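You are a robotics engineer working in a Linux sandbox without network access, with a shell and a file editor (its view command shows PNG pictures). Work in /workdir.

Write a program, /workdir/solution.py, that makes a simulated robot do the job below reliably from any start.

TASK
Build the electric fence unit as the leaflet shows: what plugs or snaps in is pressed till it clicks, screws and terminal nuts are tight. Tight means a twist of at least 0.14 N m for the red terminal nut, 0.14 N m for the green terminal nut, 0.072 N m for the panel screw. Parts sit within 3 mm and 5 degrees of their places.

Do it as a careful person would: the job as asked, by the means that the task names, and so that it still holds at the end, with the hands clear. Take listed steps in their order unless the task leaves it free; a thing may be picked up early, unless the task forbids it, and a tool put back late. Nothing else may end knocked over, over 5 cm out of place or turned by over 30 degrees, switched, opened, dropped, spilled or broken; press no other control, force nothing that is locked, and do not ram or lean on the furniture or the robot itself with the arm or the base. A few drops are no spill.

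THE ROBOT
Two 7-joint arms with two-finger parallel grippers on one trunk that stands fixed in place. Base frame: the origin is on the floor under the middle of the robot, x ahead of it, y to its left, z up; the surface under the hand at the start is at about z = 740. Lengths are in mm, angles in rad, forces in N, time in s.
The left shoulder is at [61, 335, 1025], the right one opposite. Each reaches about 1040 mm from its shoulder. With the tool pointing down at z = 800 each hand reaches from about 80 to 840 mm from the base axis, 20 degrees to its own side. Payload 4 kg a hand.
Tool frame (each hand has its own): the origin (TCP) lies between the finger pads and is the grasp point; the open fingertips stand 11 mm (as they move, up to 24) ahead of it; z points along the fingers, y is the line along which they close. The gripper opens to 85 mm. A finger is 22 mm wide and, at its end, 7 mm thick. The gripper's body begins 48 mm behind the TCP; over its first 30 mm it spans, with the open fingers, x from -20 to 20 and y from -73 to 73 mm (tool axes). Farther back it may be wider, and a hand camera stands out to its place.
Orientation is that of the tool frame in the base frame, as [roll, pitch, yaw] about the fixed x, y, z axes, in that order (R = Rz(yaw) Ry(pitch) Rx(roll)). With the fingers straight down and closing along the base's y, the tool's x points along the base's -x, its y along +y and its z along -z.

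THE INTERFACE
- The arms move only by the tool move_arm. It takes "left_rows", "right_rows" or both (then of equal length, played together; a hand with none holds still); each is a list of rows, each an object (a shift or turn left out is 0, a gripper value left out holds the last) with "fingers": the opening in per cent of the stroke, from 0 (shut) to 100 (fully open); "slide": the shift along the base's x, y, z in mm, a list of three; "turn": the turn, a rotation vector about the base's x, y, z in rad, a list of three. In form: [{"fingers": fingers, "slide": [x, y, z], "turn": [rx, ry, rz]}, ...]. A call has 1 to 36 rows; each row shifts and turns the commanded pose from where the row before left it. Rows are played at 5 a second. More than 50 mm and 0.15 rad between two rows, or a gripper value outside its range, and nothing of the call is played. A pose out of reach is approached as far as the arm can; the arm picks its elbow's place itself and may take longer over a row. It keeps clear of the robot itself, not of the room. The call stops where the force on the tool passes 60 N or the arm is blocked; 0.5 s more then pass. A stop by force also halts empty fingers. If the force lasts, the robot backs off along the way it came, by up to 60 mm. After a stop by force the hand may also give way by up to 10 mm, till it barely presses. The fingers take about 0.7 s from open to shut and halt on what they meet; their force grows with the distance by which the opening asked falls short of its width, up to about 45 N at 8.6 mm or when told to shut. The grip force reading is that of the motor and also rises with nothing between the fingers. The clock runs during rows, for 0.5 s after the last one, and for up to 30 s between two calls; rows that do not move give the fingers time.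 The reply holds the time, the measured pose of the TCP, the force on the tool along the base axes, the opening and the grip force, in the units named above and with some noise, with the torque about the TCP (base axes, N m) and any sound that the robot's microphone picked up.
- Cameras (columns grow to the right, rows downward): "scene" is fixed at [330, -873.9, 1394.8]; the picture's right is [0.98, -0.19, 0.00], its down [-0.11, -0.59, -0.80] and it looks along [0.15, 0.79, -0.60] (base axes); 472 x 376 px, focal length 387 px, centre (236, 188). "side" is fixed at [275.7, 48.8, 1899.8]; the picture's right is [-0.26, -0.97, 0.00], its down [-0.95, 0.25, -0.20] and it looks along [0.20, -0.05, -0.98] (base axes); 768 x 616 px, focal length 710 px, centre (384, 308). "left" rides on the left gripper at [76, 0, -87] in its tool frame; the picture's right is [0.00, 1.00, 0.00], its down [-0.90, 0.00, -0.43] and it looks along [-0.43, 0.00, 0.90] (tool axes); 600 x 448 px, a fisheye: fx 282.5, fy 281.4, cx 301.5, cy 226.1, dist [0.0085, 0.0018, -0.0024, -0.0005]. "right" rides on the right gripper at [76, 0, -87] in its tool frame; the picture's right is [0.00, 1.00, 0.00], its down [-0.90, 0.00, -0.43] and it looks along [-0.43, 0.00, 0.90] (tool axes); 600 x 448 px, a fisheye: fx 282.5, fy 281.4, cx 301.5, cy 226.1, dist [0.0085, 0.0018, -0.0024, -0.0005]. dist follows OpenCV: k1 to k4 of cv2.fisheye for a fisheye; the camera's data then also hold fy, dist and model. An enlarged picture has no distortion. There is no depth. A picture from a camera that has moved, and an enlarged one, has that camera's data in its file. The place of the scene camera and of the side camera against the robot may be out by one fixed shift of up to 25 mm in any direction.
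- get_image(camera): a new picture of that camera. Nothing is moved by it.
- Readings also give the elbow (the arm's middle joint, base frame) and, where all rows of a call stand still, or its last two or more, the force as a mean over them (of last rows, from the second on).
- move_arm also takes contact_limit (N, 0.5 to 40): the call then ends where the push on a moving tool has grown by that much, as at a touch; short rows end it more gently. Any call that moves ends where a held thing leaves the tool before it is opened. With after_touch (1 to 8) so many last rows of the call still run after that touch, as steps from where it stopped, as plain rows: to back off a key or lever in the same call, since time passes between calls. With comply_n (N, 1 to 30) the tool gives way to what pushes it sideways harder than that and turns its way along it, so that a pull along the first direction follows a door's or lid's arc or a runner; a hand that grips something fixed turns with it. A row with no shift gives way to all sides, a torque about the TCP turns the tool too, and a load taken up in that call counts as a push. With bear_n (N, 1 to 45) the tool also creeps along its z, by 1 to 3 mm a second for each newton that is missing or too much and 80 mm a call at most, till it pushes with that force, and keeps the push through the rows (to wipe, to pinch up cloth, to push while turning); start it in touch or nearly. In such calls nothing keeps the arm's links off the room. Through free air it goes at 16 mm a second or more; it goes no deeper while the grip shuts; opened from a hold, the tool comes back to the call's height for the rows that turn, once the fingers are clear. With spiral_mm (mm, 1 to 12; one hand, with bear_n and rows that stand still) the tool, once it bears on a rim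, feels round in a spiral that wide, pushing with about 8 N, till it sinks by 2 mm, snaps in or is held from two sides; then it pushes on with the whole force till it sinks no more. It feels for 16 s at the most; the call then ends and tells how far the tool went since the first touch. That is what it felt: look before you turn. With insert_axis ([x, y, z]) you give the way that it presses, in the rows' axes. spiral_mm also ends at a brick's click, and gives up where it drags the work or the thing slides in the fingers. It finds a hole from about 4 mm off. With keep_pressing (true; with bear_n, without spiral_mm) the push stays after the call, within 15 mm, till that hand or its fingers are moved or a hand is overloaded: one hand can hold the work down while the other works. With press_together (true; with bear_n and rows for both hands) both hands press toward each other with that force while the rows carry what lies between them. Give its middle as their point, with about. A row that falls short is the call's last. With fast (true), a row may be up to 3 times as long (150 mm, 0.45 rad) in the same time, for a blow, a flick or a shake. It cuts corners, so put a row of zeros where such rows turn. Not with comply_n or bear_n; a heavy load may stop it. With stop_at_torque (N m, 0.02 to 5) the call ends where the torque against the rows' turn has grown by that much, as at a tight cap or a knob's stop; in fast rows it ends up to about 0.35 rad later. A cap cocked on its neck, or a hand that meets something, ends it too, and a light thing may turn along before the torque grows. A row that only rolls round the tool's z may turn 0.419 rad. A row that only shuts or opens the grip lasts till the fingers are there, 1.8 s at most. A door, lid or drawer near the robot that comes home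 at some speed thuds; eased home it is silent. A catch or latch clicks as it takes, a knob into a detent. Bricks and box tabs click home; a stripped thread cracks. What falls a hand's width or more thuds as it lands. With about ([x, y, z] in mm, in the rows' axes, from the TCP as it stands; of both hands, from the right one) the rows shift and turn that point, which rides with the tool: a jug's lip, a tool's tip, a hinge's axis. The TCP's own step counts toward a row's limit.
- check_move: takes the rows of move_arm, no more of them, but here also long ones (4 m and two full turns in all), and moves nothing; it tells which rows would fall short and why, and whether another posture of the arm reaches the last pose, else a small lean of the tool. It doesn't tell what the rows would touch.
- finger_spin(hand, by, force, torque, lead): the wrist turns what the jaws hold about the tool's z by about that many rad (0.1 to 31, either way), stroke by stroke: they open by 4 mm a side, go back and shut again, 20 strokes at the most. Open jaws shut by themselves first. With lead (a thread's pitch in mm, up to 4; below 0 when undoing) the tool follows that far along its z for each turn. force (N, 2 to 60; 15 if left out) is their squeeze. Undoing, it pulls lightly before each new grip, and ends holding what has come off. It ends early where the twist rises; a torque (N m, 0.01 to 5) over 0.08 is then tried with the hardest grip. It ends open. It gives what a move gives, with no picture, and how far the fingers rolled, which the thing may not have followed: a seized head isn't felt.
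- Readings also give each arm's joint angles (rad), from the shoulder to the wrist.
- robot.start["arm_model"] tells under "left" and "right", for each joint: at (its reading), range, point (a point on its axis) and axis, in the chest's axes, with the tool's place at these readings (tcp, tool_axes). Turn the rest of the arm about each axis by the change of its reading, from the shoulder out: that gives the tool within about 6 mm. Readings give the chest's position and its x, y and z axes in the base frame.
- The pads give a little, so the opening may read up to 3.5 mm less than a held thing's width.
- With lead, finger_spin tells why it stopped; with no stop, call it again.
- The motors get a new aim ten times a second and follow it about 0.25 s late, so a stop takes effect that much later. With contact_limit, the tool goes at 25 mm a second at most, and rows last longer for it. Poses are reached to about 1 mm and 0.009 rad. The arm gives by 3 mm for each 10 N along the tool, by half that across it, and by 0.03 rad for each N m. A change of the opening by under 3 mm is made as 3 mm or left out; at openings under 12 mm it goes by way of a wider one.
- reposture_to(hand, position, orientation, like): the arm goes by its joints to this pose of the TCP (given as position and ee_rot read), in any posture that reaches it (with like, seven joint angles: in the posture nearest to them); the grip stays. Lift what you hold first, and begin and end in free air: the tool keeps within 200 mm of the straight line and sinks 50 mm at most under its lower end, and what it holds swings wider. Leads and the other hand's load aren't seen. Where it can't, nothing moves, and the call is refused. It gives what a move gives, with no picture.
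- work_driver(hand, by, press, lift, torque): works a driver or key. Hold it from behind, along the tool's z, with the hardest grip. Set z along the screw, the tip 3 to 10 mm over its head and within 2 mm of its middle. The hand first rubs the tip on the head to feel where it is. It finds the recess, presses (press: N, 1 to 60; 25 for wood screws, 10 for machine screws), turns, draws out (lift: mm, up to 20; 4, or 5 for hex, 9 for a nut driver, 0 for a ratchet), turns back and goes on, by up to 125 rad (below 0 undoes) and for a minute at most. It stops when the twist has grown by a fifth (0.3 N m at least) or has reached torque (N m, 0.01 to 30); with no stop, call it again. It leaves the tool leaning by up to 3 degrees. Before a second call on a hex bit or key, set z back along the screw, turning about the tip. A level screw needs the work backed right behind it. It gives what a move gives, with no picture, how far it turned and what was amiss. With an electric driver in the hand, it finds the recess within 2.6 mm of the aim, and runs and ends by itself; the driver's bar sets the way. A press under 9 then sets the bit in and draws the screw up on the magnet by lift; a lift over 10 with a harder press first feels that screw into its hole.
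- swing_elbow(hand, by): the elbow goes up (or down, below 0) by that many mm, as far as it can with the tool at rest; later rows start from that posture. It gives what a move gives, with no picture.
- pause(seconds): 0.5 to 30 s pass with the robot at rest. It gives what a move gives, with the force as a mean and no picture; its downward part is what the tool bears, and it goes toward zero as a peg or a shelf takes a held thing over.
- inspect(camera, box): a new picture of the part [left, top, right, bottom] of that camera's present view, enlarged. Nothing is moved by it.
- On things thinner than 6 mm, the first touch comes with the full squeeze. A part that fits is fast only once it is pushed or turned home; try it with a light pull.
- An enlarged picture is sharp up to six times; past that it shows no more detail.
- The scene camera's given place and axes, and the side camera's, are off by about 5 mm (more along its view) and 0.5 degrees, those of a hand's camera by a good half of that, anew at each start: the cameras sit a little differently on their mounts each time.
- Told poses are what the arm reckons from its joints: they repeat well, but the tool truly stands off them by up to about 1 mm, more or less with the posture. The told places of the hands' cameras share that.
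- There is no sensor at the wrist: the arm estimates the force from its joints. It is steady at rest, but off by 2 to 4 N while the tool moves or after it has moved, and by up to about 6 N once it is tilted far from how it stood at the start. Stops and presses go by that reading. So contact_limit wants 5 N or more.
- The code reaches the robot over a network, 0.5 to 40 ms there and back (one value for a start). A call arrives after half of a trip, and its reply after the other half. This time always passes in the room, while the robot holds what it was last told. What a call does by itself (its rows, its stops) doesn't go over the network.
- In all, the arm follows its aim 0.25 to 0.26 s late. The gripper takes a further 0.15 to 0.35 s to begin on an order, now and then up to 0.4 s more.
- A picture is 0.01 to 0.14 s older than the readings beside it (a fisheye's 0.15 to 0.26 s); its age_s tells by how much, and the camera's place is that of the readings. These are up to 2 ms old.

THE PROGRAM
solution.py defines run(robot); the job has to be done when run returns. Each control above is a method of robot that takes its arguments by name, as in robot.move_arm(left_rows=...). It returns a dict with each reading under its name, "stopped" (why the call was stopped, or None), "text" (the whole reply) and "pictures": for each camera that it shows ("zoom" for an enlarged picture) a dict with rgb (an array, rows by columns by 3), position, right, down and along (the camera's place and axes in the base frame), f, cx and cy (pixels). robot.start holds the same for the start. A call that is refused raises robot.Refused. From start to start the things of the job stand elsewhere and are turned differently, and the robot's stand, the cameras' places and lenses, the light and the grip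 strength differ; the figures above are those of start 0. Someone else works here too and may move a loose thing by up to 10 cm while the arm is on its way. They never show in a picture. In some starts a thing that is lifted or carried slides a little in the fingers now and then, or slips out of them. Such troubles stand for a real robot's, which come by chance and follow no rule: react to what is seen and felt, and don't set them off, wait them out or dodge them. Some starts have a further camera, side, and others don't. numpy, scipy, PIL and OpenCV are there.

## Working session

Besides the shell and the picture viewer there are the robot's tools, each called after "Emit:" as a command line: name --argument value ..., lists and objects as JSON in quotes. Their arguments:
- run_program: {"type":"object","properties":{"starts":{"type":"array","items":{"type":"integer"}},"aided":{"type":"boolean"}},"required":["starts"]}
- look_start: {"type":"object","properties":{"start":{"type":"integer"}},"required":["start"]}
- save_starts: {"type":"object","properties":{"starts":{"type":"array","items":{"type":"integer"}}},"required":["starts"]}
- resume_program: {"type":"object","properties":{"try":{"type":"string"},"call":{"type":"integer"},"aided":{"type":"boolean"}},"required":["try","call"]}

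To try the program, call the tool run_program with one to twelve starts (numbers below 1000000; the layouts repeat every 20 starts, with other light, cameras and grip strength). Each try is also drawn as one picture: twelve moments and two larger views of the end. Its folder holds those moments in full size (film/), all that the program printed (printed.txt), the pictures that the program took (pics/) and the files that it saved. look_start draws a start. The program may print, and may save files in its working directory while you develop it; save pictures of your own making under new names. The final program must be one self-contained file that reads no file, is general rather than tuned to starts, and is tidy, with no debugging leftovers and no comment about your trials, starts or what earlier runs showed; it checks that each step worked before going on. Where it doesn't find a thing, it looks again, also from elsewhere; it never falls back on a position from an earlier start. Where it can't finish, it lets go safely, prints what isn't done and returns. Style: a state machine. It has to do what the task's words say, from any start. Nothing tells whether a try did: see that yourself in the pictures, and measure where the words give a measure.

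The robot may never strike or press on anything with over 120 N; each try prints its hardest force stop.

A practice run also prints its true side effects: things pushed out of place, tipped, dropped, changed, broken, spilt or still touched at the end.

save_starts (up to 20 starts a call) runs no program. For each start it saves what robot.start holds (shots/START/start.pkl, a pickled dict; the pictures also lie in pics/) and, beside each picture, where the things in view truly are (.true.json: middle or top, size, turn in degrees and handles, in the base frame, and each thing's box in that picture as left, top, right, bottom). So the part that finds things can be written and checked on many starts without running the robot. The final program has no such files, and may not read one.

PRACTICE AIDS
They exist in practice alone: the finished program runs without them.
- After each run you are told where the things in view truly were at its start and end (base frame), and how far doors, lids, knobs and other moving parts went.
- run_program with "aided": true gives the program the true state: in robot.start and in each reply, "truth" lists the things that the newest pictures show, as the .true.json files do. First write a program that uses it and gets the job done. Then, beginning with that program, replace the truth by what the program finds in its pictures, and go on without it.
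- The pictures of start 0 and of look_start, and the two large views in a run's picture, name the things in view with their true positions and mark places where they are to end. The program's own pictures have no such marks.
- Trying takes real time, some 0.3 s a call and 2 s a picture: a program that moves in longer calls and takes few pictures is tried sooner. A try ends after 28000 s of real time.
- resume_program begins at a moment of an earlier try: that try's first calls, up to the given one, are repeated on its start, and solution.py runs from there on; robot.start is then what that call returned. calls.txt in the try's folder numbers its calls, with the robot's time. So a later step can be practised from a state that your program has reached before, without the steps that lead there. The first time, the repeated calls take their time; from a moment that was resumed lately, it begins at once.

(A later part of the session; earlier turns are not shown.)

```bash
cd /workdir; cat src/s40_arm.py src/s50_find.py
```

```text
# ----------------------------------------------------------------------------
# The arms
# ----------------------------------------------------------------------------

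POINTING_DOWN = pose(turn=(0, math.pi, 0))
WRIST_LENGTH = 309.5
UPPER_ARM, FOREARM = 420.6, 315.0
HIGHEST_ELBOW = (50.0, 417.6)
REACH = (262.0, 724.0)
STROKE = 85.0
CAMERA_PITCH = 0.445
NOMINAL_MOUNT = np.array([[0, -math.cos(CAMERA_PITCH), -math.sin(CAMERA_PITCH), 76.0],
                          [1, 0, 0, 0],
                          [0, -math.sin(CAMERA_PITCH), math.cos(CAMERA_PITCH), -87.5],
                          [0, 0, 0, 1]])
CLEAR_VIEW = (158, 4, 442, 288)


class Setback(Exception):
    """Something did not go as it should; the message says what."""


def tool_pose(position, yaw=0.0, lean=(0, 0, 0)):
    """The tool pointing down, turned by yaw (0: camera towards the robot), then leant."""
    return pose(position, lean) @ pose(turn=(0, 0, yaw)) @ POINTING_DOWN


def yaw_and_lean(T):
    """Inverse of tool_pose for the tool's orientation."""
    axis = np.array([T[1, 2], -T[0, 2], 0])
    lean = unit(axis) * math.atan2(np.linalg.norm(axis), -T[2, 2])
    return yaw_of(pose(turn=-lean) @ T @ POINTING_DOWN), lean


class Hand:
    """One arm with its gripper and camera: its last readings, and moves to absolute poses.
    `latched` tells whether the last sound at its work was that of a catch taking, not of one coming loose."""

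    def __init__(self, robot, name):
        self.robot, self.name = robot, name
        self.side = 1 if name == "left" else -1
        self.shoulder = np.array(robot.start["chest position"]) + robot.start["arm_model"][name]["point"][1]
        self.fisheye = Lens(robot.get_image(camera=name)["pictures"][name])
        self.mount = NOMINAL_MOUNT
        self.table_rgb = TABLE_RGB
        self.latched = False
        self.tangled = False
        self.read(robot.start)

    def read(self, reply):
        self.reply = reply
        self.pose = pose(reply[self.name + "_position"], Rotation.from_euler("xyz", reply[self.name + "_ee_rot"]).as_rotvec())
        self.force = np.array(reply[self.name + "_force"], float)
        self.opening = float(reply[self.name + "_grip_width"])
        self.elbow = np.array(reply[self.name + "_elbow"], float)
        joints = reply[self.name + "_joint angles"]
        self.tangled |= np.abs(joints[:5:2]).max() > 2.3 or joints[1] < -0.3 or "at its end" in reply.get("text", "")
        forearm = self.position - WRIST_LENGTH * self.pose[:3, 2] - self.elbow
        wound = math.atan2(forearm[1], forearm[0]) + self.side * (math.pi - joints[6])
        self.yaw = wound + wrap(yaw_and_lean(self.pose)[0] - wound)
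        for sound in re.findall("snap|click|pop", str(reply.get("heard"))):
            self.latched = sound != "pop"
        #D trace(self, reply)
        return reply

    @property
    def position(self):
        return self.pose[:3, 3].copy()

    def stretch(self, T):
        """Distance from the shoulder to the wrist when the tool is at T. It counts for less where the
        upper arm would stand nearly upright, as the shoulder's joints wind up there."""
        x, y, z = T[:3, 3] - WRIST_LENGTH * T[:3, 2] - self.shoulder
        room = math.dist((math.hypot(x, y), z), HIGHEST_ELBOW) - FOREARM
        return min(math.hypot(x, y, z), REACH[0] + 4 * room)

    def bearing(self, position):
        return math.atan2(position[1] - self.shoulder[1], position[0] - self.shoulder[0])

    def twist(self, T):
        """How far the last joint is from the middle of its range when the tool is at T."""
        return wrap(yaw_and_lean(T)[0] - self.bearing(T[:3, 3] - WRIST_LENGTH * T[:3, 2]) - math.pi)

    def winding(self, T):
        """T's yaw, counted so that the wrist stays within its range."""
        return self.bearing(T[:3, 3] - WRIST_LENGTH * T[:3, 2]) + self.side * math.pi + self.twist(T)

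    def can_take(self, T):
        """Whether the arm, with its elbow up, can hold the tool at T."""
        wrist = T[:3, 3] - WRIST_LENGTH * T[:3, 2] - self.shoulder
        length = np.linalg.norm(wrist)
        if not REACH[0] - 1 < self.stretch(T) < REACH[1] + 1:
            return False
        slope = math.asin(wrist[2] / length) - math.acos((FOREARM ** 2 + length ** 2 - UPPER_ARM ** 2) / (2 * FOREARM * length))
        forearm = math.cos(slope) * unit(wrist * (1, 1, 0)) + math.sin(slope) * UP
        return forearm @ T[:3, 2] > math.cos(1.9) and abs(self.twist(T)) < 2.85

    def within_reach(self, T, pivot=None, reach=REACH):
        """T, leant about a pivot (or its TCP) as far as it takes to bring the wrist within reach."""
        limit = np.clip(self.stretch(T), *reach)
        way = np.sign(self.stretch(T) - limit)
        if way == 0:
            return T
        pivot = T[:3, 3] if pivot is None else pivot
        axis = way * np.cross(unit((pivot - self.shoulder) * (1, 1, 0)), UP)
        low, high = 0.0, 1.0
        for _ in range(11):
            middle = (low + high) / 2
            beyond = way * (self.stretch(turned_about(T, pivot, middle * axis)) - limit) > 0
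            low, high = (middle, high) if beyond else (low, middle)
        return turned_about(T, pivot, high * axis)

    def path(self, start, goal, start_yaw=None, goal_yaw=None, step=45.0):
        """Poses along a straight line, with the yaw and the lean changing evenly; the shortest turn by default."""
        (yaw0, lean0), (yaw1, lean1) = yaw_and_lean(start), yaw_and_lean(goal)
        yaw0, yaw1 = (yaw0, yaw0 + wrap(yaw1 - yaw0)) if start_yaw is None else (start_yaw, goal_yaw)
        shift = goal[:3, 3] - start[:3, 3]
        stretches = (*REACH, self.stretch(start), self.stretch(goal))
        reach = (min(stretches) - 0.5, max(stretches) + 0.5)
        count = math.ceil(max(np.linalg.norm(shift) / step, math.hypot(yaw1 - yaw0, *(lean1 - lean0)) / 0.135, 1))
        return [self.within_reach(tool_pose(start[:3, 3] + s * shift, yaw0 + s * (yaw1 - yaw0), lean0 + s * (lean1 - lean0)), reach=reach)
                for s in np.arange(1, count + 1) / count]

    def rows(self, poses, longest=(48, 0.147)):
        """The rows that lead through some poses: one for each, or as many as keep its shift and its turn short enough."""
        rows = []
        for a, b in zip([self.pose, *poses], poses):
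            step = np.array([(b - a)[:3, 3], turn_between(a, b)])
            count = math.ceil(max(*np.linalg.norm(step, axis=1) / longest, 1))
            rows += [dict(zip(("slide", "turn"), (step / count).tolist())) for _ in range(count)]
        return rows

    def can_follow(self, poses):
        some = poses[::-1][::len(poses) // 36 + 1][::-1]
        return "fall short" not in self.robot.check_move(**{self.name + "_rows": self.rows(some, math.inf)})["text"]

    def play(self, poses, opening=None, rest=0, **options):
        """Goes through some poses, then stands still for `rest` rows. True where nothing cut that short."""
        rows = self.rows(poses) + [{"slide": [0, 0, 0]} for _ in range(rest)]
        if opening is not None:
            rows[0]["fingers"] = float(np.clip(100 * opening / STROKE, 0, 100))
        for first in range(0, len(rows), 36):
            reply = self.read(self.robot.move_arm(**{self.name + "_rows": rows[first:first + 36]}, **options))
            if reply["stopped"] or "out of reach" in reply["text"]:
                return False
        return True

    def go(self, poses, opening=None, **options):
        """Plays poses that must all be reached."""
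        if not self.play(poses, opening, **options):
            raise Setback(f"the {self.name} hand was stopped: {self.reply['stopped'] or 'out of reach'}")

    def column(self, T, start, end, step):
        """Poses straight over T, from one height of the TCP (left out) to another."""
        heights = np.linspace(start, end, math.ceil(abs(end - start) / step) + 1)[1:]
        reach = (min(REACH[0], self.stretch(T)) - 3, max(REACH[1], self.stretch(T)) + 3)
        return [self.within_reach(shifted(T, (z - T[2, 3]) * UP), reach=reach) for z in heights]

    def rise(self, by, step=20.0):
        self.go(self.column(self.pose, self.position[2], self.position[2] + by, step))

    def back_off(self, by):
        """Rises as far as it can, and makes room with the elbow where a joint is at its end."""
        top = self.position[2] + by
        for _ in range(3):
            if self.position[2] > top - 2 or self.play(self.column(self.pose, self.position[2], top, 12)):
                return
            self.raise_elbow()

    def descend(self, goal, slow=0.0, limit=9.0):
        """Goes straight down to a pose, gently over the last `slow` mm. False where it touches something first."""
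        top = self.position[2]
        near = min(goal[2, 3] + slow, top)
        poses = self.column(goal, top, near, 5.0) + self.column(goal, near, goal[2, 3], 1.5)
        return top < goal[2, 3] + 0.5 or self.play(poses, contact_limit=limit)

    def fly(self, goal, relief, opening=None, load=None):
        """Goes to a pose, or as near over it as is clear of the things on the table; first up, if need be.
        `load` are points of what the hand holds, in the tool's frame."""
        if self.tangled:
            self.unwind()
        widths = {round(self.opening), round(self.opening if opening is None else opening)}
        points = np.vstack([gripper_points(width)[0][::2] for width in widths] + ([] if load is None else [load]))

        def raised(T, level):
            return self.within_reach(shifted(T, max(level - T[2, 3], 0) * UP))

        def across(start, level, step):
            end = raised(goal, level)
            return self.path(start, end, self.yaw, self.winding(end), step)

        level = min(self.position[2], goal[2, 3])
        while level < TABLE + 400:
            start = raised(self.pose, level)
            lack = 10 + max(relief.over(carry(T, points), 12) for T in [start, *across(start, level, 15)])
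            if lack <= 0:
                break
            level += max(lack, 5)
        if level > self.position[2] + 1:
            self.rise(level - self.position[2], 30 if load is None else 18)
        self.go(across(self.pose, level, 45 if load is None else 30), opening, rest=2)

    def unwind(self):
        """Goes up into free air, and there into a posture in which each joint has room."""
        height = TABLE + 350
        self.back_off(height - self.position[2])
        if self.position[2] > TABLE + 250:
            self.read(self.robot.reposture_to(hand=self.name, position=[480, self.shoulder[1], height],
                                              orientation=[math.pi, 0, 0], like=[0, 0.25, 0, 1.45, 0, 1.45, 0]))
        self.tangled = False

    def press(self, force, **options):
        """Pushes straight down with this force."""
        self.play([], rest=6, bear_n=force, insert_axis=[0, 0, -1], **options)

    def spin(self, **options):
        return self.read(self.robot.finger_spin(hand=self.name, **options))

    def raise_elbow(self):
        self.read(self.robot.swing_elbow(hand=self.name, by=300))

    def trim(self, goal):
        """Brings the tool exactly over a pose nearby. The arm leaves out tiny steps, so it goes by a detour."""
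        goal = self.within_reach(shifted(goal, max(self.position[2] - goal[2, 3], 0) * UP), reach=(REACH[0] - 3, REACH[1] + 3))
        for _ in range(3):
            miss, turn = goal[:3, 3] - self.position, np.linalg.norm(turn_between(self.pose, goal))
            if np.linalg.norm(miss[:2]) < 0.7 and abs(miss[2]) < 1.5 and turn < 0.3 * DEG:
                return
            detour = turned_about(goal, goal[:3, 3], UP * (1.2 * DEG if turn > 0.15 * DEG else 0))
            self.go(self.path(self.pose, shifted(detour, (0, 1.5, 3)), step=15) + [goal], rest=2)

    def grip(self, opening):
        self.play([], opening, rest=1)
        return self.opening

    def look(self, points=None, blockers=(), box=None):
        """A picture; enlarged to a box, or to just hold `points`, if given. The arm must be at rest."""
        if points is not None:
            uv = self.fisheye.project(carry(inverse(self.pose @ self.mount), points))
            low, high = (np.clip(bound, 40, self.fisheye.size - 40) for bound in (uv.min(0), uv.max(0)))
            half = np.maximum((high - low) / 2, 40)
            box = (*np.maximum((low + high) / 2 - half, 0), *np.minimum((low + high) / 2 + half, self.fisheye.size))
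        if box is None:
            picture = self.robot.get_image(camera=self.name)["pictures"][self.name]
        else:
            picture = self.robot.inspect(camera=self.name, box=[int(v) for v in box])["pictures"]["zoom"]
        axes = np.stack([picture["right"], picture["down"], picture["along"]], 1)
        tool = pose(self.position, Rotation.from_matrix(axes @ NOMINAL_MOUNT[:3, :3].T).as_rotvec())
        table_rgb = table_colour(np.asarray(picture["rgb"]))
        self.table_rgb = self.table_rgb if table_rgb is None else table_rgb
        fingers = (gripper_model(round(self.opening), False), tool)
        return View(picture, tool @ self.mount, [*blockers, fingers], self.table_rgb, tool)

    def look_at(self, model, T, border, blockers=()):
        """An enlarged picture of a model at a pose, with a border round it."""
        corners = itertools.product(*zip(model.low - (border, border, 0), model.high + (border, border, 0)))
        return self.look(carry(T, list(corners)), blockers)

    def viewpoint(self, target, distance, twist=0.0, lean=(0, 0, 0), aside=0.16):
        """The tool's pose from which the camera has `target` in the middle of its clear view."""
        T = tool_pose((0, 0, 0), self.bearing(target) + math.pi + twist, lean)
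        sight = carry(T, NOMINAL_MOUNT[:3, 3] + distance * unit((-aside, 0, 1)))
        return self.within_reach(shifted(T, target - sight), np.asarray(target, float), (REACH[0] + 20, REACH[1] - 10))
# ----------------------------------------------------------------------------
# Finding things in pictures
# ----------------------------------------------------------------------------

def render(view, model, T, samples=22, unhidden=False):
    """A grid of pixel places round a model, and the solid that each one shows (-1 for none)."""
    uv = view.project(carry(T, model.corners))
    step = (uv.max(0) - uv.min(0)).max() / samples
    grid = np.stack(np.meshgrid(*(np.arange(a - 3.5 * step, b + 4 * step, step) for a, b in zip(uv.min(0), uv.max(0)))), -1)
    back, ways = inverse(T), view.ray(grid.reshape(-1, 2))
    depth, solid = model.cast(carry(back, view.eye), ways @ back[:3, :3].T)
    shown = np.isfinite(depth)
    if unhidden:
        shown[shown] = view.open_to(view.eye + depth[shown, None] * ways[shown], -0.5)
    return grid, np.where(shown, solid, -1).reshape(grid.shape[:2])


def colour_match(view, model, grid, solid):
    """0 to 1: how far a rendered model has its colours in the picture."""
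    colours = np.array([s.colour for s in model.solids] + ["any"])[solid]
    patches = {colour: grid[colours == colour] for colour in set(colours.ravel()) - {"any"}}
    matches = [view.has_colour(colour, uv).mean() for colour, uv in patches.items()]
    return np.average(matches, weights=[math.sqrt(len(uv)) for uv in patches.values()]) if patches else 0.0


def agreement(view, model, grid, solid):
    """0 to 1: how far a rendered model has its colours in the picture, with bare ground round it."""
    inside = (solid >= 0).astype(np.uint8)
    ring = grid[cv2.dilate(inside, np.ones((7, 7))) > cv2.dilate(inside, np.ones((3, 3)))]
    colours = {model.solids[k].colour for k in np.unique(solid[solid >= 0])} - {"any"}
    alike = np.any([view.has_colour(colour, ring) for colour in colours], 0)
    apart = np.where(view.has_colour("ground", ring), 1, 0.5 * ~alike).mean() if colours else 0.0
    return colour_match(view, model, grid, solid) * (0.2 + 0.8 * apart)


def clear_views(views, model, T, most=3):
    """The views that show the model best: unhidden, near and from above."""
    corners = carry(T, model.corners[::max(len(model.corners) // 24, 1)])
    centre = carry(T, model.middle)
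    rated = [(view.open_to(corners).mean(), view) for view in views]
    best = max([share for share, _ in rated] + [0.5])
    shown = [view for share, view in rated if share >= best - 0.15]
    return sorted(shown, key=lambda view: view.mm_per_pixel(centre) / unit(view.eye - centre)[2])[:most]


def likeness(views, model, T, spread, reach_mm):
    """Moves a model to the edges in the views. Gives its pose, and from 0 to 1 how like it they look there."""
    T, share = fit_pose(views, model, T, spread, reach_mm)
    return T, math.sqrt(share) * np.mean([agreement(view, model, *render(view, model, T)) for view in views])


def examine(views, kind, T, slack=4.0):
    """Fits a part that lies about at T. Gives its pose and a score from 0 to 1."""
    views = clear_views(views, kind.model, T)
    if not views:
        return T, 0.0
    spin = 0.2 if len(kind.yaws(T, 1)) > 1 else 0
    tilt = 0.004 if lean_of(T) < 0.03 or len(views) < 2 else 0.02
    T = search_pose(views, kind.model, T, (slack, slack, 0, spin))
    return likeness(views, kind.model, T, (3, 3, 0.7, tilt, tilt, spin), 1.0)


def blobs(view, mask):
    """The middle and the pixels of each separate patch of a mask that lies wholly in the view."""
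    mask = cv2.morphologyEx(mask.astype(np.uint8), cv2.MORPH_OPEN, np.ones((3, 3)))
    mask = cv2.morphologyEx(mask, cv2.MORPH_CLOSE, np.ones((3, 3)))
    count, labels, stats, middles = cv2.connectedComponentsWithStats(mask)
    for k in range(1, count):
        x, y, width, height, area = stats[k]
        if area >= 20 and view.lens.shows(np.array([(x, y), (x + width, y + height)]), 1).all():
            yield middles[k], np.argwhere(labels[y:y + height, x:x + width] == k)[:, ::-1] + (x, y)


def leads(view, kinds):
    """(kind, middle) for the patches that have about a kind's size and colours: of what is not ground,
    of what is neither ground nor white, and of what has the kind's own colours."""
    things = [*blobs(view, ~view.mask("ground")), *blobs(view, ~view.mask("ground", "white"))]
    for kind in kinds:
        small, medium, large = np.sort(kind.size)
        coloured = view.mask(*kind.colours)
        for middle, pixels in [*things, *blobs(view, coloured)]:
            area = len(pixels) * view.mm_per_pixel(view.on_level(middle, TABLE + 15)) ** 2
            if 0.3 * small * medium < area < 2.4 * medium * large and coloured[view.index(pixels)].mean() > 0.5:
                yield kind, middle


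def guess_poses(view, kind, middle, rest):
    """(score, pose) for each turn of a part that rests in a given way, as it would explain a blob; the best first."""
    guesses = []
    for yaw in kind.yaws(rest, math.pi / 8):
        T = flat_pose(0, 0, 0, yaw) @ rest
        centre = carry(T, kind.model.middle)
        T = shifted(T, view.on_level(middle, centre[2]) - centre)
        grid, solid = render(view, kind.model, T, 14)
        off = middle - grid[solid >= 0].mean(0)
        guesses.append((agreement(view, kind.model, grid + off, solid),
                        shifted(T, view.on_level(middle + off, centre[2]) - view.on_level(middle, centre[2]))))
    return sorted(guesses, key=lambda guess: -guess[0])


def settle(views, kind, T):
    """Tries all the ways in which a part that is about at T may rest. Gives the pose that accounts for
    the most edges, and its score. As the arm's postures disagree a little, each view is also heard alone."""
    grid, solid = render(views[0], kind.model, T)
    best = (0.0, T, 0.0)
    for rest in kind.rests:
        for _, guess in guess_poses(views[0], kind, grid[solid >= 0].mean(0), rest)[:4]:
            found, together = examine(views, kind, guess, 6.0)
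            alone = [likeness([view], kind.model, found, (0.8, 0.8, 0.8, 0.005, 0.005, 0.005), 1.5)[1]
                     for view in clear_views(views, kind.model, found)]
            score = (together + np.mean(alone or 0)) / 2
            edges = sum(Outline(view, kind.model, found).expected for view in views)
            hovering = abs(carry(found, kind.model.corners)[:, 2].min() - carry(rest, kind.model.corners)[:, 2].min())
            worth = score * edges ** 0.25 * math.exp(-max(hovering - 1.5, 0) / 5)
            #D note('    rest', round(lean_of(rest) / DEG), 'score', round(score, 2), 'edges', edges, 'z', round(hovering, 1), 'worth', round(worth, 2))
            best = max(best, (worth, found, score), key=lambda fit: fit[0])
    return best[1:]


def disentangle(views, kind, T):
    """Tries all attitudes for a part that is about at T and may lie askew on other things.
    Gives the pose that accounts for the most edges, and its score."""
    model, slack, fits = kind.model, 4 + kind.size.mean() / 4, []
    grid, solid = render(views[0], model, T)
    for attitude in kind.attitudes():
        rest = shifted(attitude, (carry(T, model.middle) - carry(attitude, model.middle)) * UP)
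        for _, guess in guess_poses(views[0], kind, grid[solid >= 0].mean(0), rest)[:4]:
            guess = search_pose(views, model, guess, (slack, slack, slack, 0.2))
            found, share = fit_pose(views, model, guess, (3, 3, 3, 0.15, 0.15, 0.2), slack / 3)
            score = share * np.mean([colour_match(view, model, *render(view, model, found, unhidden=True)) for view in views])
            fits.append((score * sum(Outline(view, model, found).expected for view in views) ** 0.5, found, score))
    #D note('    askew', *(f'{lean_of(T) / DEG:.0f}:{w:.1f}/{s:.2f}' for w, T, s in sorted(fits, key=lambda fit: -fit[0])[:12:2]))
    return max(fits, key=lambda fit: fit[0])[1:]


def sightings(views, kinds, fallen):
    """(score, kind, pose) for all that looks like one of the kinds, standing, or also fallen over."""
    found, tried = [], []
    steepest_first = sorted(((view, *lead) for view in views for lead in leads(view, kinds)), key=lambda lead: lead[0].ray(lead[2])[2])
    for view, kind, middle in steepest_first:
        place = view.on_level(middle, TABLE + 15)
        earlier = [(seen, at, score) for other, seen, at, score in tried if other is kind and np.linalg.norm(at - place) < 20]
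        if len(earlier) >= 5 or any(score > 0.65 or (seen is view and np.linalg.norm(at - place) < 1.5) for seen, at, score in earlier):
            continue
        score, T = max((guess_poses(view, kind, middle, rest)[0] for rest in kind.rests[:None if fallen else 1]),
                       key=lambda guess: guess[0])
        if score > 0.4:
            T, score = examine(views, kind, T)
            found.append((score, kind, T))
        tried.append((kind, view, place, score))
    return found


def white_rectangles(views, size, z, most=4):
    """Poses, on the table, of the places that look like a white rectangle of this size at height z."""
    cell = 4.0
    points = np.stack(np.meshgrid(np.arange(100, 1100, cell), np.arange(-800, 800, cell), [z], indexing="ij"), -1)[:, :, 0]
    white, seen = np.zeros((2, *points.shape[:2]), np.float32)
    for view in views:
        shown = view.open_to(points.reshape(-1, 3)).reshape(seen.shape)
        white[shown] += view.has_colour("metal", view.project(points[shown])) - 0.5
        seen += shown
    white /= np.maximum(seen, 1)
    a, b = np.meshgrid(*[np.arange(-45, 46) * cell] * 2, indexing="ij")
    yaws = np.arange(0, math.pi, math.pi / 24)
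    response = []
    for yaw in yaws:
        out = np.maximum(np.abs(a * math.cos(yaw) + b * math.sin(yaw)) - size[0] / 2,
                         np.abs(b * math.cos(yaw) - a * math.sin(yaw)) - size[1] / 2)
        inner, outer = out < 0, (out >= 0) & (out < 24)
        response.append(cv2.filter2D(white, -1, inner / inner.sum() - outer / outer.sum()))
    response = np.array(response)
    for _ in range(most):
        k, i, j = np.unravel_index(response.argmax(), response.shape)
        yield flat_pose(*points[i, j, :2], TABLE, yaws[k])
        response[:, max(i - 15, 0):i + 15, max(j - 15, 0):j + 15] = -1


def find_white_box(views, model, size, z):
    """The pose of the housing or the panel, and the share of its edges that shows there."""
    best = (None, 0.0)
    for guess in white_rectangles(views, size, TABLE + z):
        for T in (guess, guess @ flat_pose(0, 0, 0, math.pi)):
            chosen = clear_views(views, model, T)
            if chosen:
                T = search_pose(chosen, model, T, (20, 20, 0, 0.15))
                T, share = fit_pose(chosen, model, T, (4, 4, 4, 0.01, 0.01, 0.02), 3.0)
                shown = np.any([view.open_to(carry(T, rectangle(*size, z))) for view in views], 0).mean()
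                best = max(best, (T, share * shown), key=lambda fit: fit[1])
    return best


def calibrate(views, housing):
    """The housing's pose and the camera's mount that make one hand's views of the housing agree,
    and by how many mm the views still differ."""
    rim, mount = pose((0, 0, RIM)), NOMINAL_MOUNT
    for span in ((14, 14, 12, 0.05), (3, 3, 3, 0.01)):
        seen = []
        for view in views:
            view.camera = view.tool @ mount
            T = search_pose([view], HOUSING.model, housing, span)
            T, _ = fit_pose([view], HOUSING.model, T, (5, 5, 5, 0.02, 0.02, 0.02))
            seen.append(inverse(view.camera) @ T @ rim)

        def unpack(x):
            return flat_pose(x[0], x[1], TABLE + x[2], x[3]), NOMINAL_MOUNT @ pose(x[4:7], x[7:])

        def misses(x):
            T, mount = unpack(x)
            found = [view.tool @ mount @ one for view, one in zip(views, seen)]
            apart = [np.r_[(F - T @ rim)[:3, 3] / 0.4, turn_between(T, F) / 0.002] for F in found]
            return np.r_[np.ravel(apart), x[2] / 0.5, x[4:] / (2, 2, 4, 0.004, 0.004, 0.004)]

        fit = least_squares(misses, np.r_[housing[:2, 3], 0, yaw_of(housing), np.zeros(6)], loss="soft_l1", f_scale=2)
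        housing, mount = unpack(fit.x)
    return housing, mount, 0.4 * np.abs(fit.fun[:-7].reshape(-1, 6)[:, :3]).max()


def blade_evidence(view, T):
    """How much better a relay's blade fits a view's edges at pose T than a quarter turn from it."""
    view = view.behind([(RELAY_BODY, T)])
    totals = []
    for turn in (0, math.pi / 2):
        outline = Outline(view, RELAY_BLADE, T @ flat_pose(0, 0, 0, turn), 2.0, 0.5)
        places = outline.uv[:, None] + np.linspace(-0.4, 0.4, 5)[:, None] / outline.scale * outline.normals[:, None]
        contrast = view.contrast(places, outline.normals[:, None], 1.0).max(1)
        totals.append((contrast / (contrast + 10) - 0.3).sum() * 2 * outline.scale)
    return totals[0] - totals[1]


def fit_in_hand(view, kind, T):
    """The pose of a held part that is thought to be at T, and the share of its edges that shows there. Between
    the pads it can slide and swivel. One camera tells little of how far off a small part is, so that is weighed
    against where it was gripped, and where its weight would have drawn it."""
    model, pads = kind.model, view.tool[:3, [2, 0, 1]]
    fits = [fit_pose([view], model, search_pose([view], model, T, span, pads), (2, 2, 1, 0.02, 0.015, swivel), axes=pads)
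            for span, swivel in (((1.5, 3, 1.5, 0), 0.02), ((10, 7, 0, 0.2), 0.05))]
    found, share = fits[int(fits[1][1] > fits[0][1] + 0.07)]
    middle = carry(found, model.middle)
    blur = 0.2 * np.linalg.norm(middle - view.eye) / np.sort(kind.size)[1]
    farther = np.linspace(-8, 8, 161)[:, None] * unit(middle - view.eye)
    slide = middle + farther - carry(T, model.middle)
    aside, down = np.linalg.norm(slide[:, :2], axis=1), slide[:, 2]
    doubt = ((farther ** 2).sum(1) / blur ** 2 + np.minimum((aside / 0.9) ** 2, 7 + (aside / 4) ** 2)
             + np.minimum((down / 0.6) ** 2, 5 + (down / 5) ** 2))
    #D note('  in hand', slide[doubt.argmin()], 'raw', round(slide[80, 2], 1), turn_between(T, found) / DEG, round(fits[0][1], 2), round(fits[1][1], 2))
    return shifted(found, farther[doubt.argmin()]), share
```

```bash
cd /workdir; cat src/s70_plan.py src/s25_kit.py src/s00_head.py
```

```text
# ----------------------------------------------------------------------------
# Choosing a hand and a grasp
# ----------------------------------------------------------------------------

TOP_PITCHES = (0, 6, -6, 12, -12, 20, -20, 30, -30, 40, -40)
SIDE_PITCHES = (180, *(sign * pitch for pitch in (35, 45, 55, 70, 90, 125, 135, 145) for sign in (1, -1)))
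OPEN_TO_TAKE = 8.0
OPEN_TO_LEAVE = 5.0
STOPOVER_COST = 15.0
# Room beside the hand, room under it, and what it costs to have no more than that.
MARGINS = ((6, 3.0, 0.0), (3, 2.0, 1.5), (1, 1.0, 5.0))


def clearance_cost(relief, T, opening):
    """The cost of how near the hand, at pose T, comes to the things beside it; None where it hits them."""
    points, behind = gripper_points(opening)
    points = carry(T, points)
    for beside, under, cost in MARGINS:
        if relief.over(points - np.where(behind, under, 0.4)[:, None] * UP, beside) <= 0:
            return cost
    return None


def opening_for(tool, width, more):
    """How far to open round a part; the further, the more the closing line slopes, as the hand comes straight down."""
    return min(width + more + 2 * round(15 * abs(tool[2, 1])), STROKE)


class Grasp:
    """The tool's pose in a part's frame, and the width between the pads. In a `rough` grasp the part
    may turn or slip between them."""

    def __init__(self, tool, width, cost, rough):
        self.tool, self.width, self.cost, self.rough = tool, width, cost, rough

    def fits(self, opening):
        return 2 < opening < self.width + 4 if self.rough else max(self.width - 4, 0.75 * self.width) < opening < self.width + 2.5

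    def encloses(self, relief, T):
        """Whether something else stands between the fingertips when they hold the part at T."""
        tips = [(x, y, tip_length(self.width)) for x in (-11, 0, 11) for y in np.linspace(-self.width / 2, self.width / 2, 9)]
        return relief.over(carry(T @ self.tool, tips), 1) > 0

    def is_like(self, other):
        return np.allclose(self.tool[:3, :3], other.tool[:3, :3], atol=0.12) and np.allclose(self.tool[:3, 3], other.tool[:3, 3], atol=2.5)


def vary_grip(kind, grip, pitches, offsets, cost, lying=None):
    """The grasps that a grip allows at which nothing but the pads touches the part. The grip is in the part's frame;
    or it is a rough one, in the frame in which the part has the pose `lying`."""
    rough = lying is not None
    frame = (inverse(lying) if rough else np.eye(4)) @ pose(grip.point)
    flips = (0, math.pi) if kind.symmetry == 1 or rough else (0,)
    for (rank, depth), pitch, offset, flip in itertools.product(enumerate(grip.depths), pitches, offsets, flips):
        tool = (frame @ flat_pose(0, 0, 0, grip.heading - math.pi / 2 + flip) @ pose(turn=(0, pitch * DEG, 0))
                @ POINTING_DOWN @ pose((offset, 0, depth - tip_length(grip.width))))
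        gaps = [kind.model.gap(carry(tool, gripper_points(grip.width + more)[0])).min() for more in (3, OPEN_TO_TAKE)]
        if gaps[0] > 0.8 and gaps[1] > 1.5:
            yield Grasp(tool, grip.width, cost + 0.8 * rank + (offset / 5.5) ** 2, rough)


@functools.lru_cache(None)
def top_grasps(kind, thorough=False):
    """The usual grasps from above; or many more, for a part that stands in a tight place."""
    pitches, offsets = (range(-54, 55, 3), (0, 5, -5, 9, -9)) if thorough else (TOP_PITCHES, (0, 6, -6))
    return [grasp for choice, grip in enumerate(kind.grips) for grasp in vary_grip(kind, grip, pitches, offsets, 0.5 * choice + thorough)]


def rough_grasps(kind, T):
    """Grasps from above, at any heading, for a part that lies anyhow at T: good enough to lift it out. The best
    ones close on it where it is narrow, and reach down to where it no longer widens."""
    points, middle, grasps = carry(T, kind.model.edge_points(2.0)), carry(T, kind.model.middle)[:2], []
    headings = np.arange(12) * math.pi / 12
    ways = np.stack([np.cos(headings), np.sin(headings)], 1)
    places = (points[:, :2] - middle) @ ways.T
    spans = np.ptp(places, axis=0)
    for rank, depth in enumerate(np.minimum(np.ptp(points[:, 2]) * np.array([0.8, 0.6, 0.4, 0.25]), (20, 14, 9, 6))):
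        tips = points[:, 2].max() - depth
        for heading, way, span, upper in zip(headings, ways, spans, places[points[:, 2] > tips - 0.5].T):
            grip = Grip(heading, round(np.ptp(upper)), tips + 3, (3,), middle + way * (upper.min() + upper.max()) / 2)
            cost = 0.8 * rank + 10 * (1 - grip.width / span) + 8 * math.log(span / spans.min())
            if 3 < grip.width < STROKE - OPEN_TO_TAKE:
                grasps += vary_grip(kind, grip, range(-48, 49, 4), (0, 7, -7), cost, T)
    return grasps


@functools.lru_cache(None)
def side_grasps(kind):
    """Grasps at the waist, across the way in which the part has fallen, by which it can be tipped up again.
    A thin part lies so low that slanting fingers reach it only with their corners."""
    depths, offsets, pitches = (7, 4, 2), (0, 4, -4, 7, -7), SIDE_PITCHES
    if kind.size.min() < 8:
        depths, offsets, pitches = (4, 1.4), (0, 9.6, -9.6), (*SIDE_PITCHES, 25, -25)
    grips = [Grip(heading + math.pi / 2, round(kind.size[int(heading == X)], 1), kind.waist, depths) for heading in kind.headings]
    return [grasp for grip in grips for grasp in vary_grip(kind, grip, pitches, offsets, 1)]


class Plan:
    """Which hand takes a part by which grasp, from which pose of it to which, for which step."""

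    def __init__(self, hand, grasp, start, goal, step, cost):
        self.hand, self.grasp, self.start, self.goal, self.step, self.cost = hand, grasp, start, goal, step, cost

    def route(self):
        """The tool's way, roughly, from where it is now."""
        hand, poses = self.hand, []
        last, yaw = hand.pose, hand.yaw
        for T in (self.start @ self.grasp.tool, self.goal @ self.grasp.tool):
            above = hand.within_reach(shifted(T, 100 * UP))
            poses += hand.path(last, above, yaw, hand.winding(above))[::-1][::4][::-1] + [T, above]
            last, yaw = above, hand.winding(above)
        return poses


def plans_between(starts, goals, step=None):
    """The plans that join two sets of holds, the best first."""
    plans = [Plan(*key, start, goals[key][1], step, key[1].cost + cost + goals[key][0])
             for key, (cost, start) in starts.items() if key in goals]
    return sorted(plans, key=lambda plan: plan.cost)


def cost_between(starts, goals):
    return min((key[1].cost + cost + goals[key][0] for key, (cost, _) in starts.items() if key in goals), default=math.inf)


class Planner:
    """Finds the ways to bring a loose part to its seat. `dislike` gives an added cost for a hand and a grasp."""

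    def __init__(self, hands, bench, part, caution, dislike):
        self.hands, self.bench, self.part, self.kind, self.dislike = hands, bench, part, part.kind, dislike
        self.relief = bench.relief(part, caution)

    def holds(self, T, grasps, more=OPEN_TO_TAKE, lift=20.0, steepest=66.0, roll=0.1, turns=None):
        """The ways to hold the part at pose T and to raise it straight by `lift`: for each (hand, grasp)
        the cost and the pose, of those that are the same for this part, to take it by."""
        found = {}
        for grasp, turn in itertools.product(grasps, turns or self.kind.turns):
            tool = T @ turn @ grasp.tool
            lean = math.acos(min(max(-tool[2, 2], -1), 1)) / DEG
            if abs(tool[2, 1]) > roll or lean > steepest:
                continue
            hands = [hand for hand in self.hands if hand.can_take(tool) and hand.can_take(shifted(tool, lift * UP))]
            cost = clearance_cost(self.relief, tool, opening_for(tool, grasp.width, more)) if hands else None
            for hand in hands if cost is not None else ():
                strain = (cost + lean / 14 * (1 + (lean / 50) ** 2) + 12 * abs(tool[2, 1])
                          + 0.08 * hand.twist(tool) ** 2 + (hand.stretch(tool) / REACH[1]) ** 8)
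                if strain < found.get((hand, grasp), (math.inf,))[0]:
                    found[hand, grasp] = (strain, T @ turn)
        return found

    def takes(self, grasps, turns=None):
        """The ways to take the part from where it lies."""
        holds = self.holds(self.part.pose, grasps, roll=0.45 if self.part.askew else 0.1, turns=turns)
        return {key: (cost + self.dislike(*key), T) for key, (cost, T) in holds.items()
                if not (self.part.askew and key[1].encloses(self.relief, T))}

    def seat_holds(self, step, grasps):
        """The ways to hold the part where it is let go over its seat."""
        found = {}
        for rank, height in enumerate(step.let_go):
            T = shifted(self.bench.pose_of(step.parent) @ step.seat, height * UP)
            holds = self.holds(T, grasps, 0 if step.narrow else OPEN_TO_LEAVE, step.hover - height + 5, step.steepest)
            for key, (cost, goal) in holds.items():
                if cost + 2.5 * rank < found.get(key, (math.inf,))[0]:
                    found[key] = (cost + 2.5 * rank, goal)
        return found

    def table_steps(self, holds, rests, most):
        """For some free places of the table that a hand of each set of holds reaches well, the best first:
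        steps that set the part down there, resting and turned in various ways."""
        def awkwardness(spot, room):
            T = tool_pose((*spot, TABLE + 40))
            return (max(min(abs(hand.stretch(T) - 480) for hand in crew) for crew in crews)
                    + 0.2 * np.linalg.norm(spot - self.bench.housing[:2, 3]) - 3 * self.part.fallen * min(room, 90))

        model, crews, tried = self.kind.model, [{hand for hand, _ in ways} for ways in holds], []
        poses = [flat_pose(0, 0, 0, yaw) @ rest for rest in rests for yaw in self.kind.yaws(rest, math.pi / 4)]
        poses = [shifted(T, carry(T, model.middle) * (-1, -1, 0)) for T in poses]
        outline = model.edge_points(6.0)
        spots = self.bench.free_spots(self.relief, self.kind.size[:2].min() / 2 + 25)
        for spot, _ in sorted(spots, key=lambda spot: awkwardness(*spot)):
            if len(tried) < most and all(np.linalg.norm(spot - other) > 60 for other in tried):
                seats = [shifted(T, (*spot, 0)) for T in poses]
                steps = [Step(self.kind, None, seat, 0, 25) for seat in seats if self.relief.over(carry(seat, outline), 12) <= 1]
                if steps:
                    tried.append(spot)
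                    yield steps

    def stopovers(self, takes, seats, grasps):
        """Plans to free places of the table from which the part can go on to its seat, if need be by being
        tipped further up there. A part that has fallen may be laid on its side, too; a fuse stands only in its slot."""
        rests = [] if self.kind.stand else [flat_pose(0, 0, TABLE)]
        rests += [rest for rest in self.kind.rests if self.part.fallen and abs(lean_of(rest) - math.pi / 2) < 0.3]
        slots = [Step(kind, None, T, 7, 25) for kind, T in self.bench.slots.items() if kind is self.kind and self.part.fallen]
        for steps in self.table_steps([takes, seats], rests, 6):
            steps += slots
            there = {step: self.holds(step.seat, grasps) for step in steps}
            to_go = {step: cost_between(there[step], seats) for step in steps}
            for _ in range(2):
                to_go = {step: min(to_go[step], *(STOPOVER_COST + cost_between(there[step], there[other]) + to_go[other] for other in steps))
                         for step in steps}
            plans = [plan for step in steps if to_go[step] < math.inf for plan in plans_between(takes, there[step], step)[:2]]
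            yield from sorted(plans, key=lambda plan: plan.cost + to_go[plan.step])[:4]

    def to_seat(self, step, thorough):
        """The plans for a step, the best first: to the seat at one go, then by way of a stopover."""
        usual = top_grasps(self.kind) + (side_grasps(self.kind) if self.part.fallen else [])
        takes = self.takes(top_grasps(self.kind, True) if thorough else usual)
        grasps = list(dict.fromkeys([*usual, *(grasp for _, grasp in takes)]))
        seats = self.seat_holds(step, grasps)
        #D note('  holds', len(takes), len(seats), len(plans_between(takes, seats, step)))
        yield from plans_between(takes, seats, step)[:8]
        if takes and seats:
            yield from self.stopovers(takes, seats, grasps)

    def aside(self, grasps, tumble):
        """Plans that take the part by a rough grasp to a free place, and set it down there as it lies; or tipped, to tumble."""
        takes = self.takes(grasps, self.kind.turns[:1])
        takes = {key: takes[key] for key in sorted(takes, key=lambda key: key[1].cost + takes[key][0])[:60]}
        #D note('  rough', len(grasps), len(takes))
        tips = [(k * math.pi / 4, 0.9) for k in range(8)] if tumble else [(0, 0)]
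        rests = [shifted(tipped(self.kind.model, *tip, self.part.pose), (2 + 6 * tumble) * UP) for tip in tips]
        for steps in self.table_steps([takes], rests, 3) if takes else ():
            there = {step: self.holds(step.seat, {grasp for _, grasp in takes}, roll=0.3) for step in steps}
            plans = [plan for step in steps for plan in plans_between(takes, there[step], step)[:2]]
            yield from sorted(plans, key=lambda plan: plan.cost)[:6]


def plans_for(hands, bench, part, step, dislike, bold, tumble):
    """All the plans for a step, in the order in which to try them. In a tight place they take less caution towards
    the things that cannot be made out, and none if `bold`. A part that has no way to its seat is first set aside."""
    planners = [Planner(hands, bench, part, caution, dislike) for caution in (1, 0.6, 0)[:2 + bold]]
    if not (part.askew and part.kind.headings):
        for planner in planners:
            yield from planner.to_seat(step, False)
            if planner is not planners[0] and not part.fallen:
                yield from planner.to_seat(step, True)
    grasps = rough_grasps(part.kind, part.pose)
    for tip, planner in itertools.product((True, False) if tumble else (False,), planners):
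        yield from planner.aside(grasps, tip)


def slant_viewpoints(hands, relief, target, slant):
    """(hand, pose) pairs, the best first, from which a camera has a clear view of a point at about this slant."""
    found = []
    for distance, hand, twist in itertools.product((220, 280, 340), hands, np.arange(-7, 8) * 0.37):
        azimuth = hand.bearing(target) + twist
        T = hand.viewpoint(target, distance, twist, (1.12 - slant) * np.array([-math.sin(azimuth), math.cos(azimuth), 0]), 0.42)
        way = unit(carry(T, hand.mount[:3, 3]) - target)
        if abs(math.asin(way[2]) - slant) < 0.36 * slant and hand.can_take(T):
            sight = target + way * np.arange(15, distance, 3)[:, None]
            if relief.over(sight, 6) < 0 and relief.over(carry(T, gripper_points(STROKE)[0]), 12) < -10:
                found.append((distance / 100 + abs(abs(twist) - 1.7) + hands.index(hand) * 3, hand, T))
    return [(hand, T) for _, hand, T in sorted(found, key=lambda option: option[0])]


def pushing_poses(hands, relief, point):
    """(hand, pose) pairs, the best first, at which the shut fingertips lie on a point and are clear of all else."""
    found = []
    for hand, twist in itertools.product(hands, np.arange(-10, 11) * 0.26):
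        T = tool_pose(point + tip_length(0) * UP, hand.bearing(point) + math.pi + twist)
        T = hand.within_reach(T, point, (REACH[0], REACH[1] - 15))
        cost = clearance_cost(relief, shifted(T, 2 * UP), 0)
        if cost is not None and hand.can_take(T):
            found.append((cost + 20 * np.linalg.norm(yaw_and_lean(T)[1]) + 0.1 * twist ** 2 + hands.index(hand), hand, T))
    return [(hand, T) for _, hand, T in sorted(found, key=lambda option: option[0])]
class Grip:
    """A way to hold a part: the heading of the closing line, the width between the pads, the point
    that they must cover, and how far past that point the fingertips may reach, the best first."""

    def __init__(self, heading, width, height, depths, at=(0, 0)):
        self.heading, self.width, self.depths = heading, width, depths
        self.point = (*at, height)


def tipped(model, heading, tilt, T=np.eye(4)):
    """The pose of a model that is tipped from T towards a heading, and touches the table."""
    T = pose(turn=tilt * np.array([-math.sin(heading), math.cos(heading), 0])) @ T
    return shifted(T, (TABLE - carry(T, model.corners)[:, 2].min()) * UP)


def fallen_poses(model, headings):
    """The poses in which a model may lie on the table, tipped over towards these headings; the most upright first."""
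    centre = np.average([solid.corners.mean(0) for solid in model.solids], 0, [solid.volume for solid in model.solids])
    poses = {}
    for heading in headings:
        plane = np.array([(math.cos(heading), math.sin(heading), 0), UP])
        hull = ConvexHull(model.corners @ plane.T)
        for (a, b), (outward, upward, _) in zip(hull.points[hull.simplices], hull.equations):
            tilt, length = abs(math.atan2(outward, -upward)), np.linalg.norm(b - a)
            if tilt > 0.5 and length > 3.5 and -1.5 < (plane @ centre - a) @ (b - a) / length < length + 1.5:
                poses[round(tilt / 0.26), heading * (tilt < 3)] = tipped(model, heading, tilt)
    return sorted(poses.values(), key=lean_of)


class Kind:
    """A kind of part. `symmetry` is how often it is the same in a full turn; 0 for a round one. `waist` is the
    height at which to hold it once it has fallen over, and `stand` how high over the table it stands before that."""

    def __init__(self, name, model, symmetry, grips=(), waist=None, stand=0.0):
        self.name, self.model, self.symmetry, self.grips, self.waist, self.stand = name, model, symmetry, grips, waist, stand
        self.colours = sorted({solid.colour for solid in model.solids} - {"any"})
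        self.size = model.high - model.low
        self.turns = [flat_pose(0, 0, 0, yaw) for yaw in np.linspace(0, 2 * math.pi, symmetry or 24, endpoint=False)]
        self.headings = () if waist is None else (X, Y) if symmetry else (X,)
        self.rests = [flat_pose(0, 0, TABLE + stand), *fallen_poses(model, self.headings)]

    def attitudes(self):
        """Poses that cover all the ways in which a part may lie askew. One that is too flat to fall over only slants."""
        if not self.headings:
            return [tipped(self.model, k * math.pi / 3, 0.25 * (k > 0)) for k in range(7)]
        return [tipped(self.model, heading, k * math.pi / 8) for heading in self.headings for k in range(9) if k % 8 or heading == X]

    def yaws(self, T, step):
        """The turns about the upright, `step` apart, that make a difference to a part that rests like T."""
        symmetry = self.symmetry if abs(T[2, 2]) > 0.99 else 1
        return np.arange(0, 2 * math.pi / symmetry - 0.01, step) if symmetry else (0.0,)


X, Y = 0.0, math.pi / 2
HOUSING = Kind("housing", housing_model(), 1)
TRANSFORMER = Kind("transformer", block_model(44, 50, 52.7, 3, "red", 16.5, 29.8, [box(44.1, 17.6, 0, 53.9, "black")]), 2,
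                   [Grip(X, 44, 45, (8, 5, 2)), Grip(Y, 50, 45, (8, 5, 2))], 27)
CAPACITOR = Kind("capacitor", block_model(30, 54, 48, 3.6, "blue", 17.8, 27), 2,
                 [Grip(X, 30, 41, (7, 4, 1.5)), Grip(Y, 54, 41, (7, 4, 1.5))], 24)
BATTERY = Kind("battery", block_model(38, 70, 54, 6, "green", 23, 31.2), 2,
               [Grip(X, 38, 44, (7, 4, 1.5)), Grip(Y, 70, 44, (7, 4, 1.5))], 27)
BOARD = Kind("board", board_model(), 1, [Grip(X, 28, 24, (7, 4), (0, 2.9))])
SIREN = Kind("siren", siren_model(), 0, [Grip(X, 41.8, 30, (5, 3, 1.5))], 18)
RELAY = Kind("relay", relay_model(), 2, [Grip(X, 22, 22, (7, 3)), Grip(Y, 22, 22, (7, 3))], 18)
RED_FUSE = Kind("red fuse", fuse_model("red"), 2, [Grip(X, 19, 16, (5, 2.5))], 18, RACK_SLOT)
YELLOW_FUSE = Kind("yellow fuse", fuse_model("yellow"), 2, [Grip(X, 19, 16, (5, 2.5))], 18, RACK_SLOT)
PANEL = Kind("panel", panel_model(), 1, [Grip(X, 16, 47, (12,))])
SCREW = Kind("screw", screw_model(), 0, [Grip(X, 9, 13.2, (2.7,))], 13.2)
ROCKER_GRIPS = [Grip(X, 24, 16.5, (2.7, 1.8)), Grip(Y, 18, 16.5, (2.7, 1.8))]
RED_ROCKER = Kind("red rocker", rocker_model("red"), 2, ROCKER_GRIPS, 15.4)
BLACK_ROCKER = Kind("black rocker", rocker_model("black"), 2, ROCKER_GRIPS, 15.4)
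KNOB = Kind("knob", knob_model(), 0, [Grip(X, 22.2, 11, (6, 3))], 9)
LAMP = Kind("lamp", lamp_model(), 0, [Grip(X, 15, 20, (4, 2))], 13)
DISPLAY = Kind("display", display_model(), 2, [Grip(X, 28, 17, (4, 2.5, 1)), Grip(Y, 50, 17, (4, 2.5, 1))], 15)
RED_NUT = Kind("red nut", nut_model("red"), 0, [Grip(X, 25.8, 14, (6, 3))], 12)
GREEN_NUT = Kind("green nut", nut_model("green"), 0, [Grip(X, 25.8, 14, (6, 3))], 12)


class Thread:
    """A thread's pitch, its length from the first touch to tight, and the twist to tighten it to."""

    def __init__(self, pitch, length, torque):
        self.pitch, self.length, self.torque = pitch, length, torque
        self.angle = 2 * math.pi * length / pitch

    def left_after(self, angle):
        return self.length * max(1 - angle / self.angle, 0)


class Step:
    """A part and its seat on its parent, where it rests, snaps in or is screwed on. The heights count from the seat:
    where it may first touch (`entry`), where it is lined up (`hover`), where it may be let go. `steepest` is how
    many degrees the tool may lean there. In a `narrow` seat the knuckles may brush the wall as they open."""

    def __init__(self, kind, parent, seat, entry, hover, let_go=(0,), steepest=32, narrow=False, snaps=False, thread=None):
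        self.kind, self.parent, self.seat, self.narrow = kind, parent, seat, narrow
        self.entry, self.hover, self.steepest, self.snaps, self.thread = entry, hover, steepest, snaps, thread
        self.let_go = (thread.length, thread.length + 3) if thread else let_go


SOCKET = SOCKET_TOP - 7
STEPS = (
    Step(TRANSFORMER, HOUSING, flat_pose(40, -72, FLOOR), 13, 85, (0, 5)),
    Step(CAPACITOR, HOUSING, flat_pose(40, -5, FLOOR), 13, 85, (0, 5)),
    Step(BATTERY, HOUSING, flat_pose(40, 68, FLOOR), 13, 85, (0, 5)),
    Step(BOARD, HOUSING, flat_pose(-40, 35, BOARD_SEAT), 6, 67),
    Step(SIREN, HOUSING, flat_pose(-40, -68, FLOOR), 13, 85, (0, 6)),
    Step(RELAY, BOARD, flat_pose(0, 33.9, SOCKET), 7, 35, steepest=15, snaps=True),
    Step(RED_FUSE, BOARD, flat_pose(0, -22, SOCKET), 7, 35, narrow=True, snaps=True),
    Step(YELLOW_FUSE, BOARD, flat_pose(0, -43, SOCKET), 7, 35, narrow=True, snaps=True),
    Step(PANEL, HOUSING, flat_pose(0, 0, RIM + 3 - PANEL_TOP), 15, 33),
    *(Step(SCREW, PANEL, flat_pose(*at, PANEL_TOP - 12), 12, 30, steepest=48, thread=Thread(0.8, 5.2, 0.105)) for at in POSTS),
    *(Step(BLACK_ROCKER if k else RED_ROCKER, PANEL, flat_pose(*at, PANEL_TOP - 13), 13, 30, (0, 1.5, 3), 15, snaps=True)
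      for k, at in enumerate(ROCKER_HOLES)),
    Step(KNOB, PANEL, flat_pose(-52, -46, PANEL_TOP + 2.5), 18, 33, steepest=15, snaps=True),
    Step(LAMP, PANEL, flat_pose(-52, -94, PANEL_TOP - 11), 11, 28, steepest=15, snaps=True),
    Step(DISPLAY, PANEL, flat_pose(52, 62, PANEL_TOP - 12), 12, 30, steepest=15, snaps=True),
    *(Step(kind, PANEL, flat_pose(*STUDS[colour], PANEL_TOP + 5.3), 15, 31, thread=Thread(1.0, 5.7, 0.3))
      for kind, colour in ((RED_NUT, "red"), (GREEN_NUT, "green"))),
)
import copy
import functools
import itertools
import math
import re

import cv2
import numpy as np
from scipy import ndimage
from scipy.optimize import least_squares
from scipy.spatial import ConvexHull
from scipy.spatial.transform import Rotation
```

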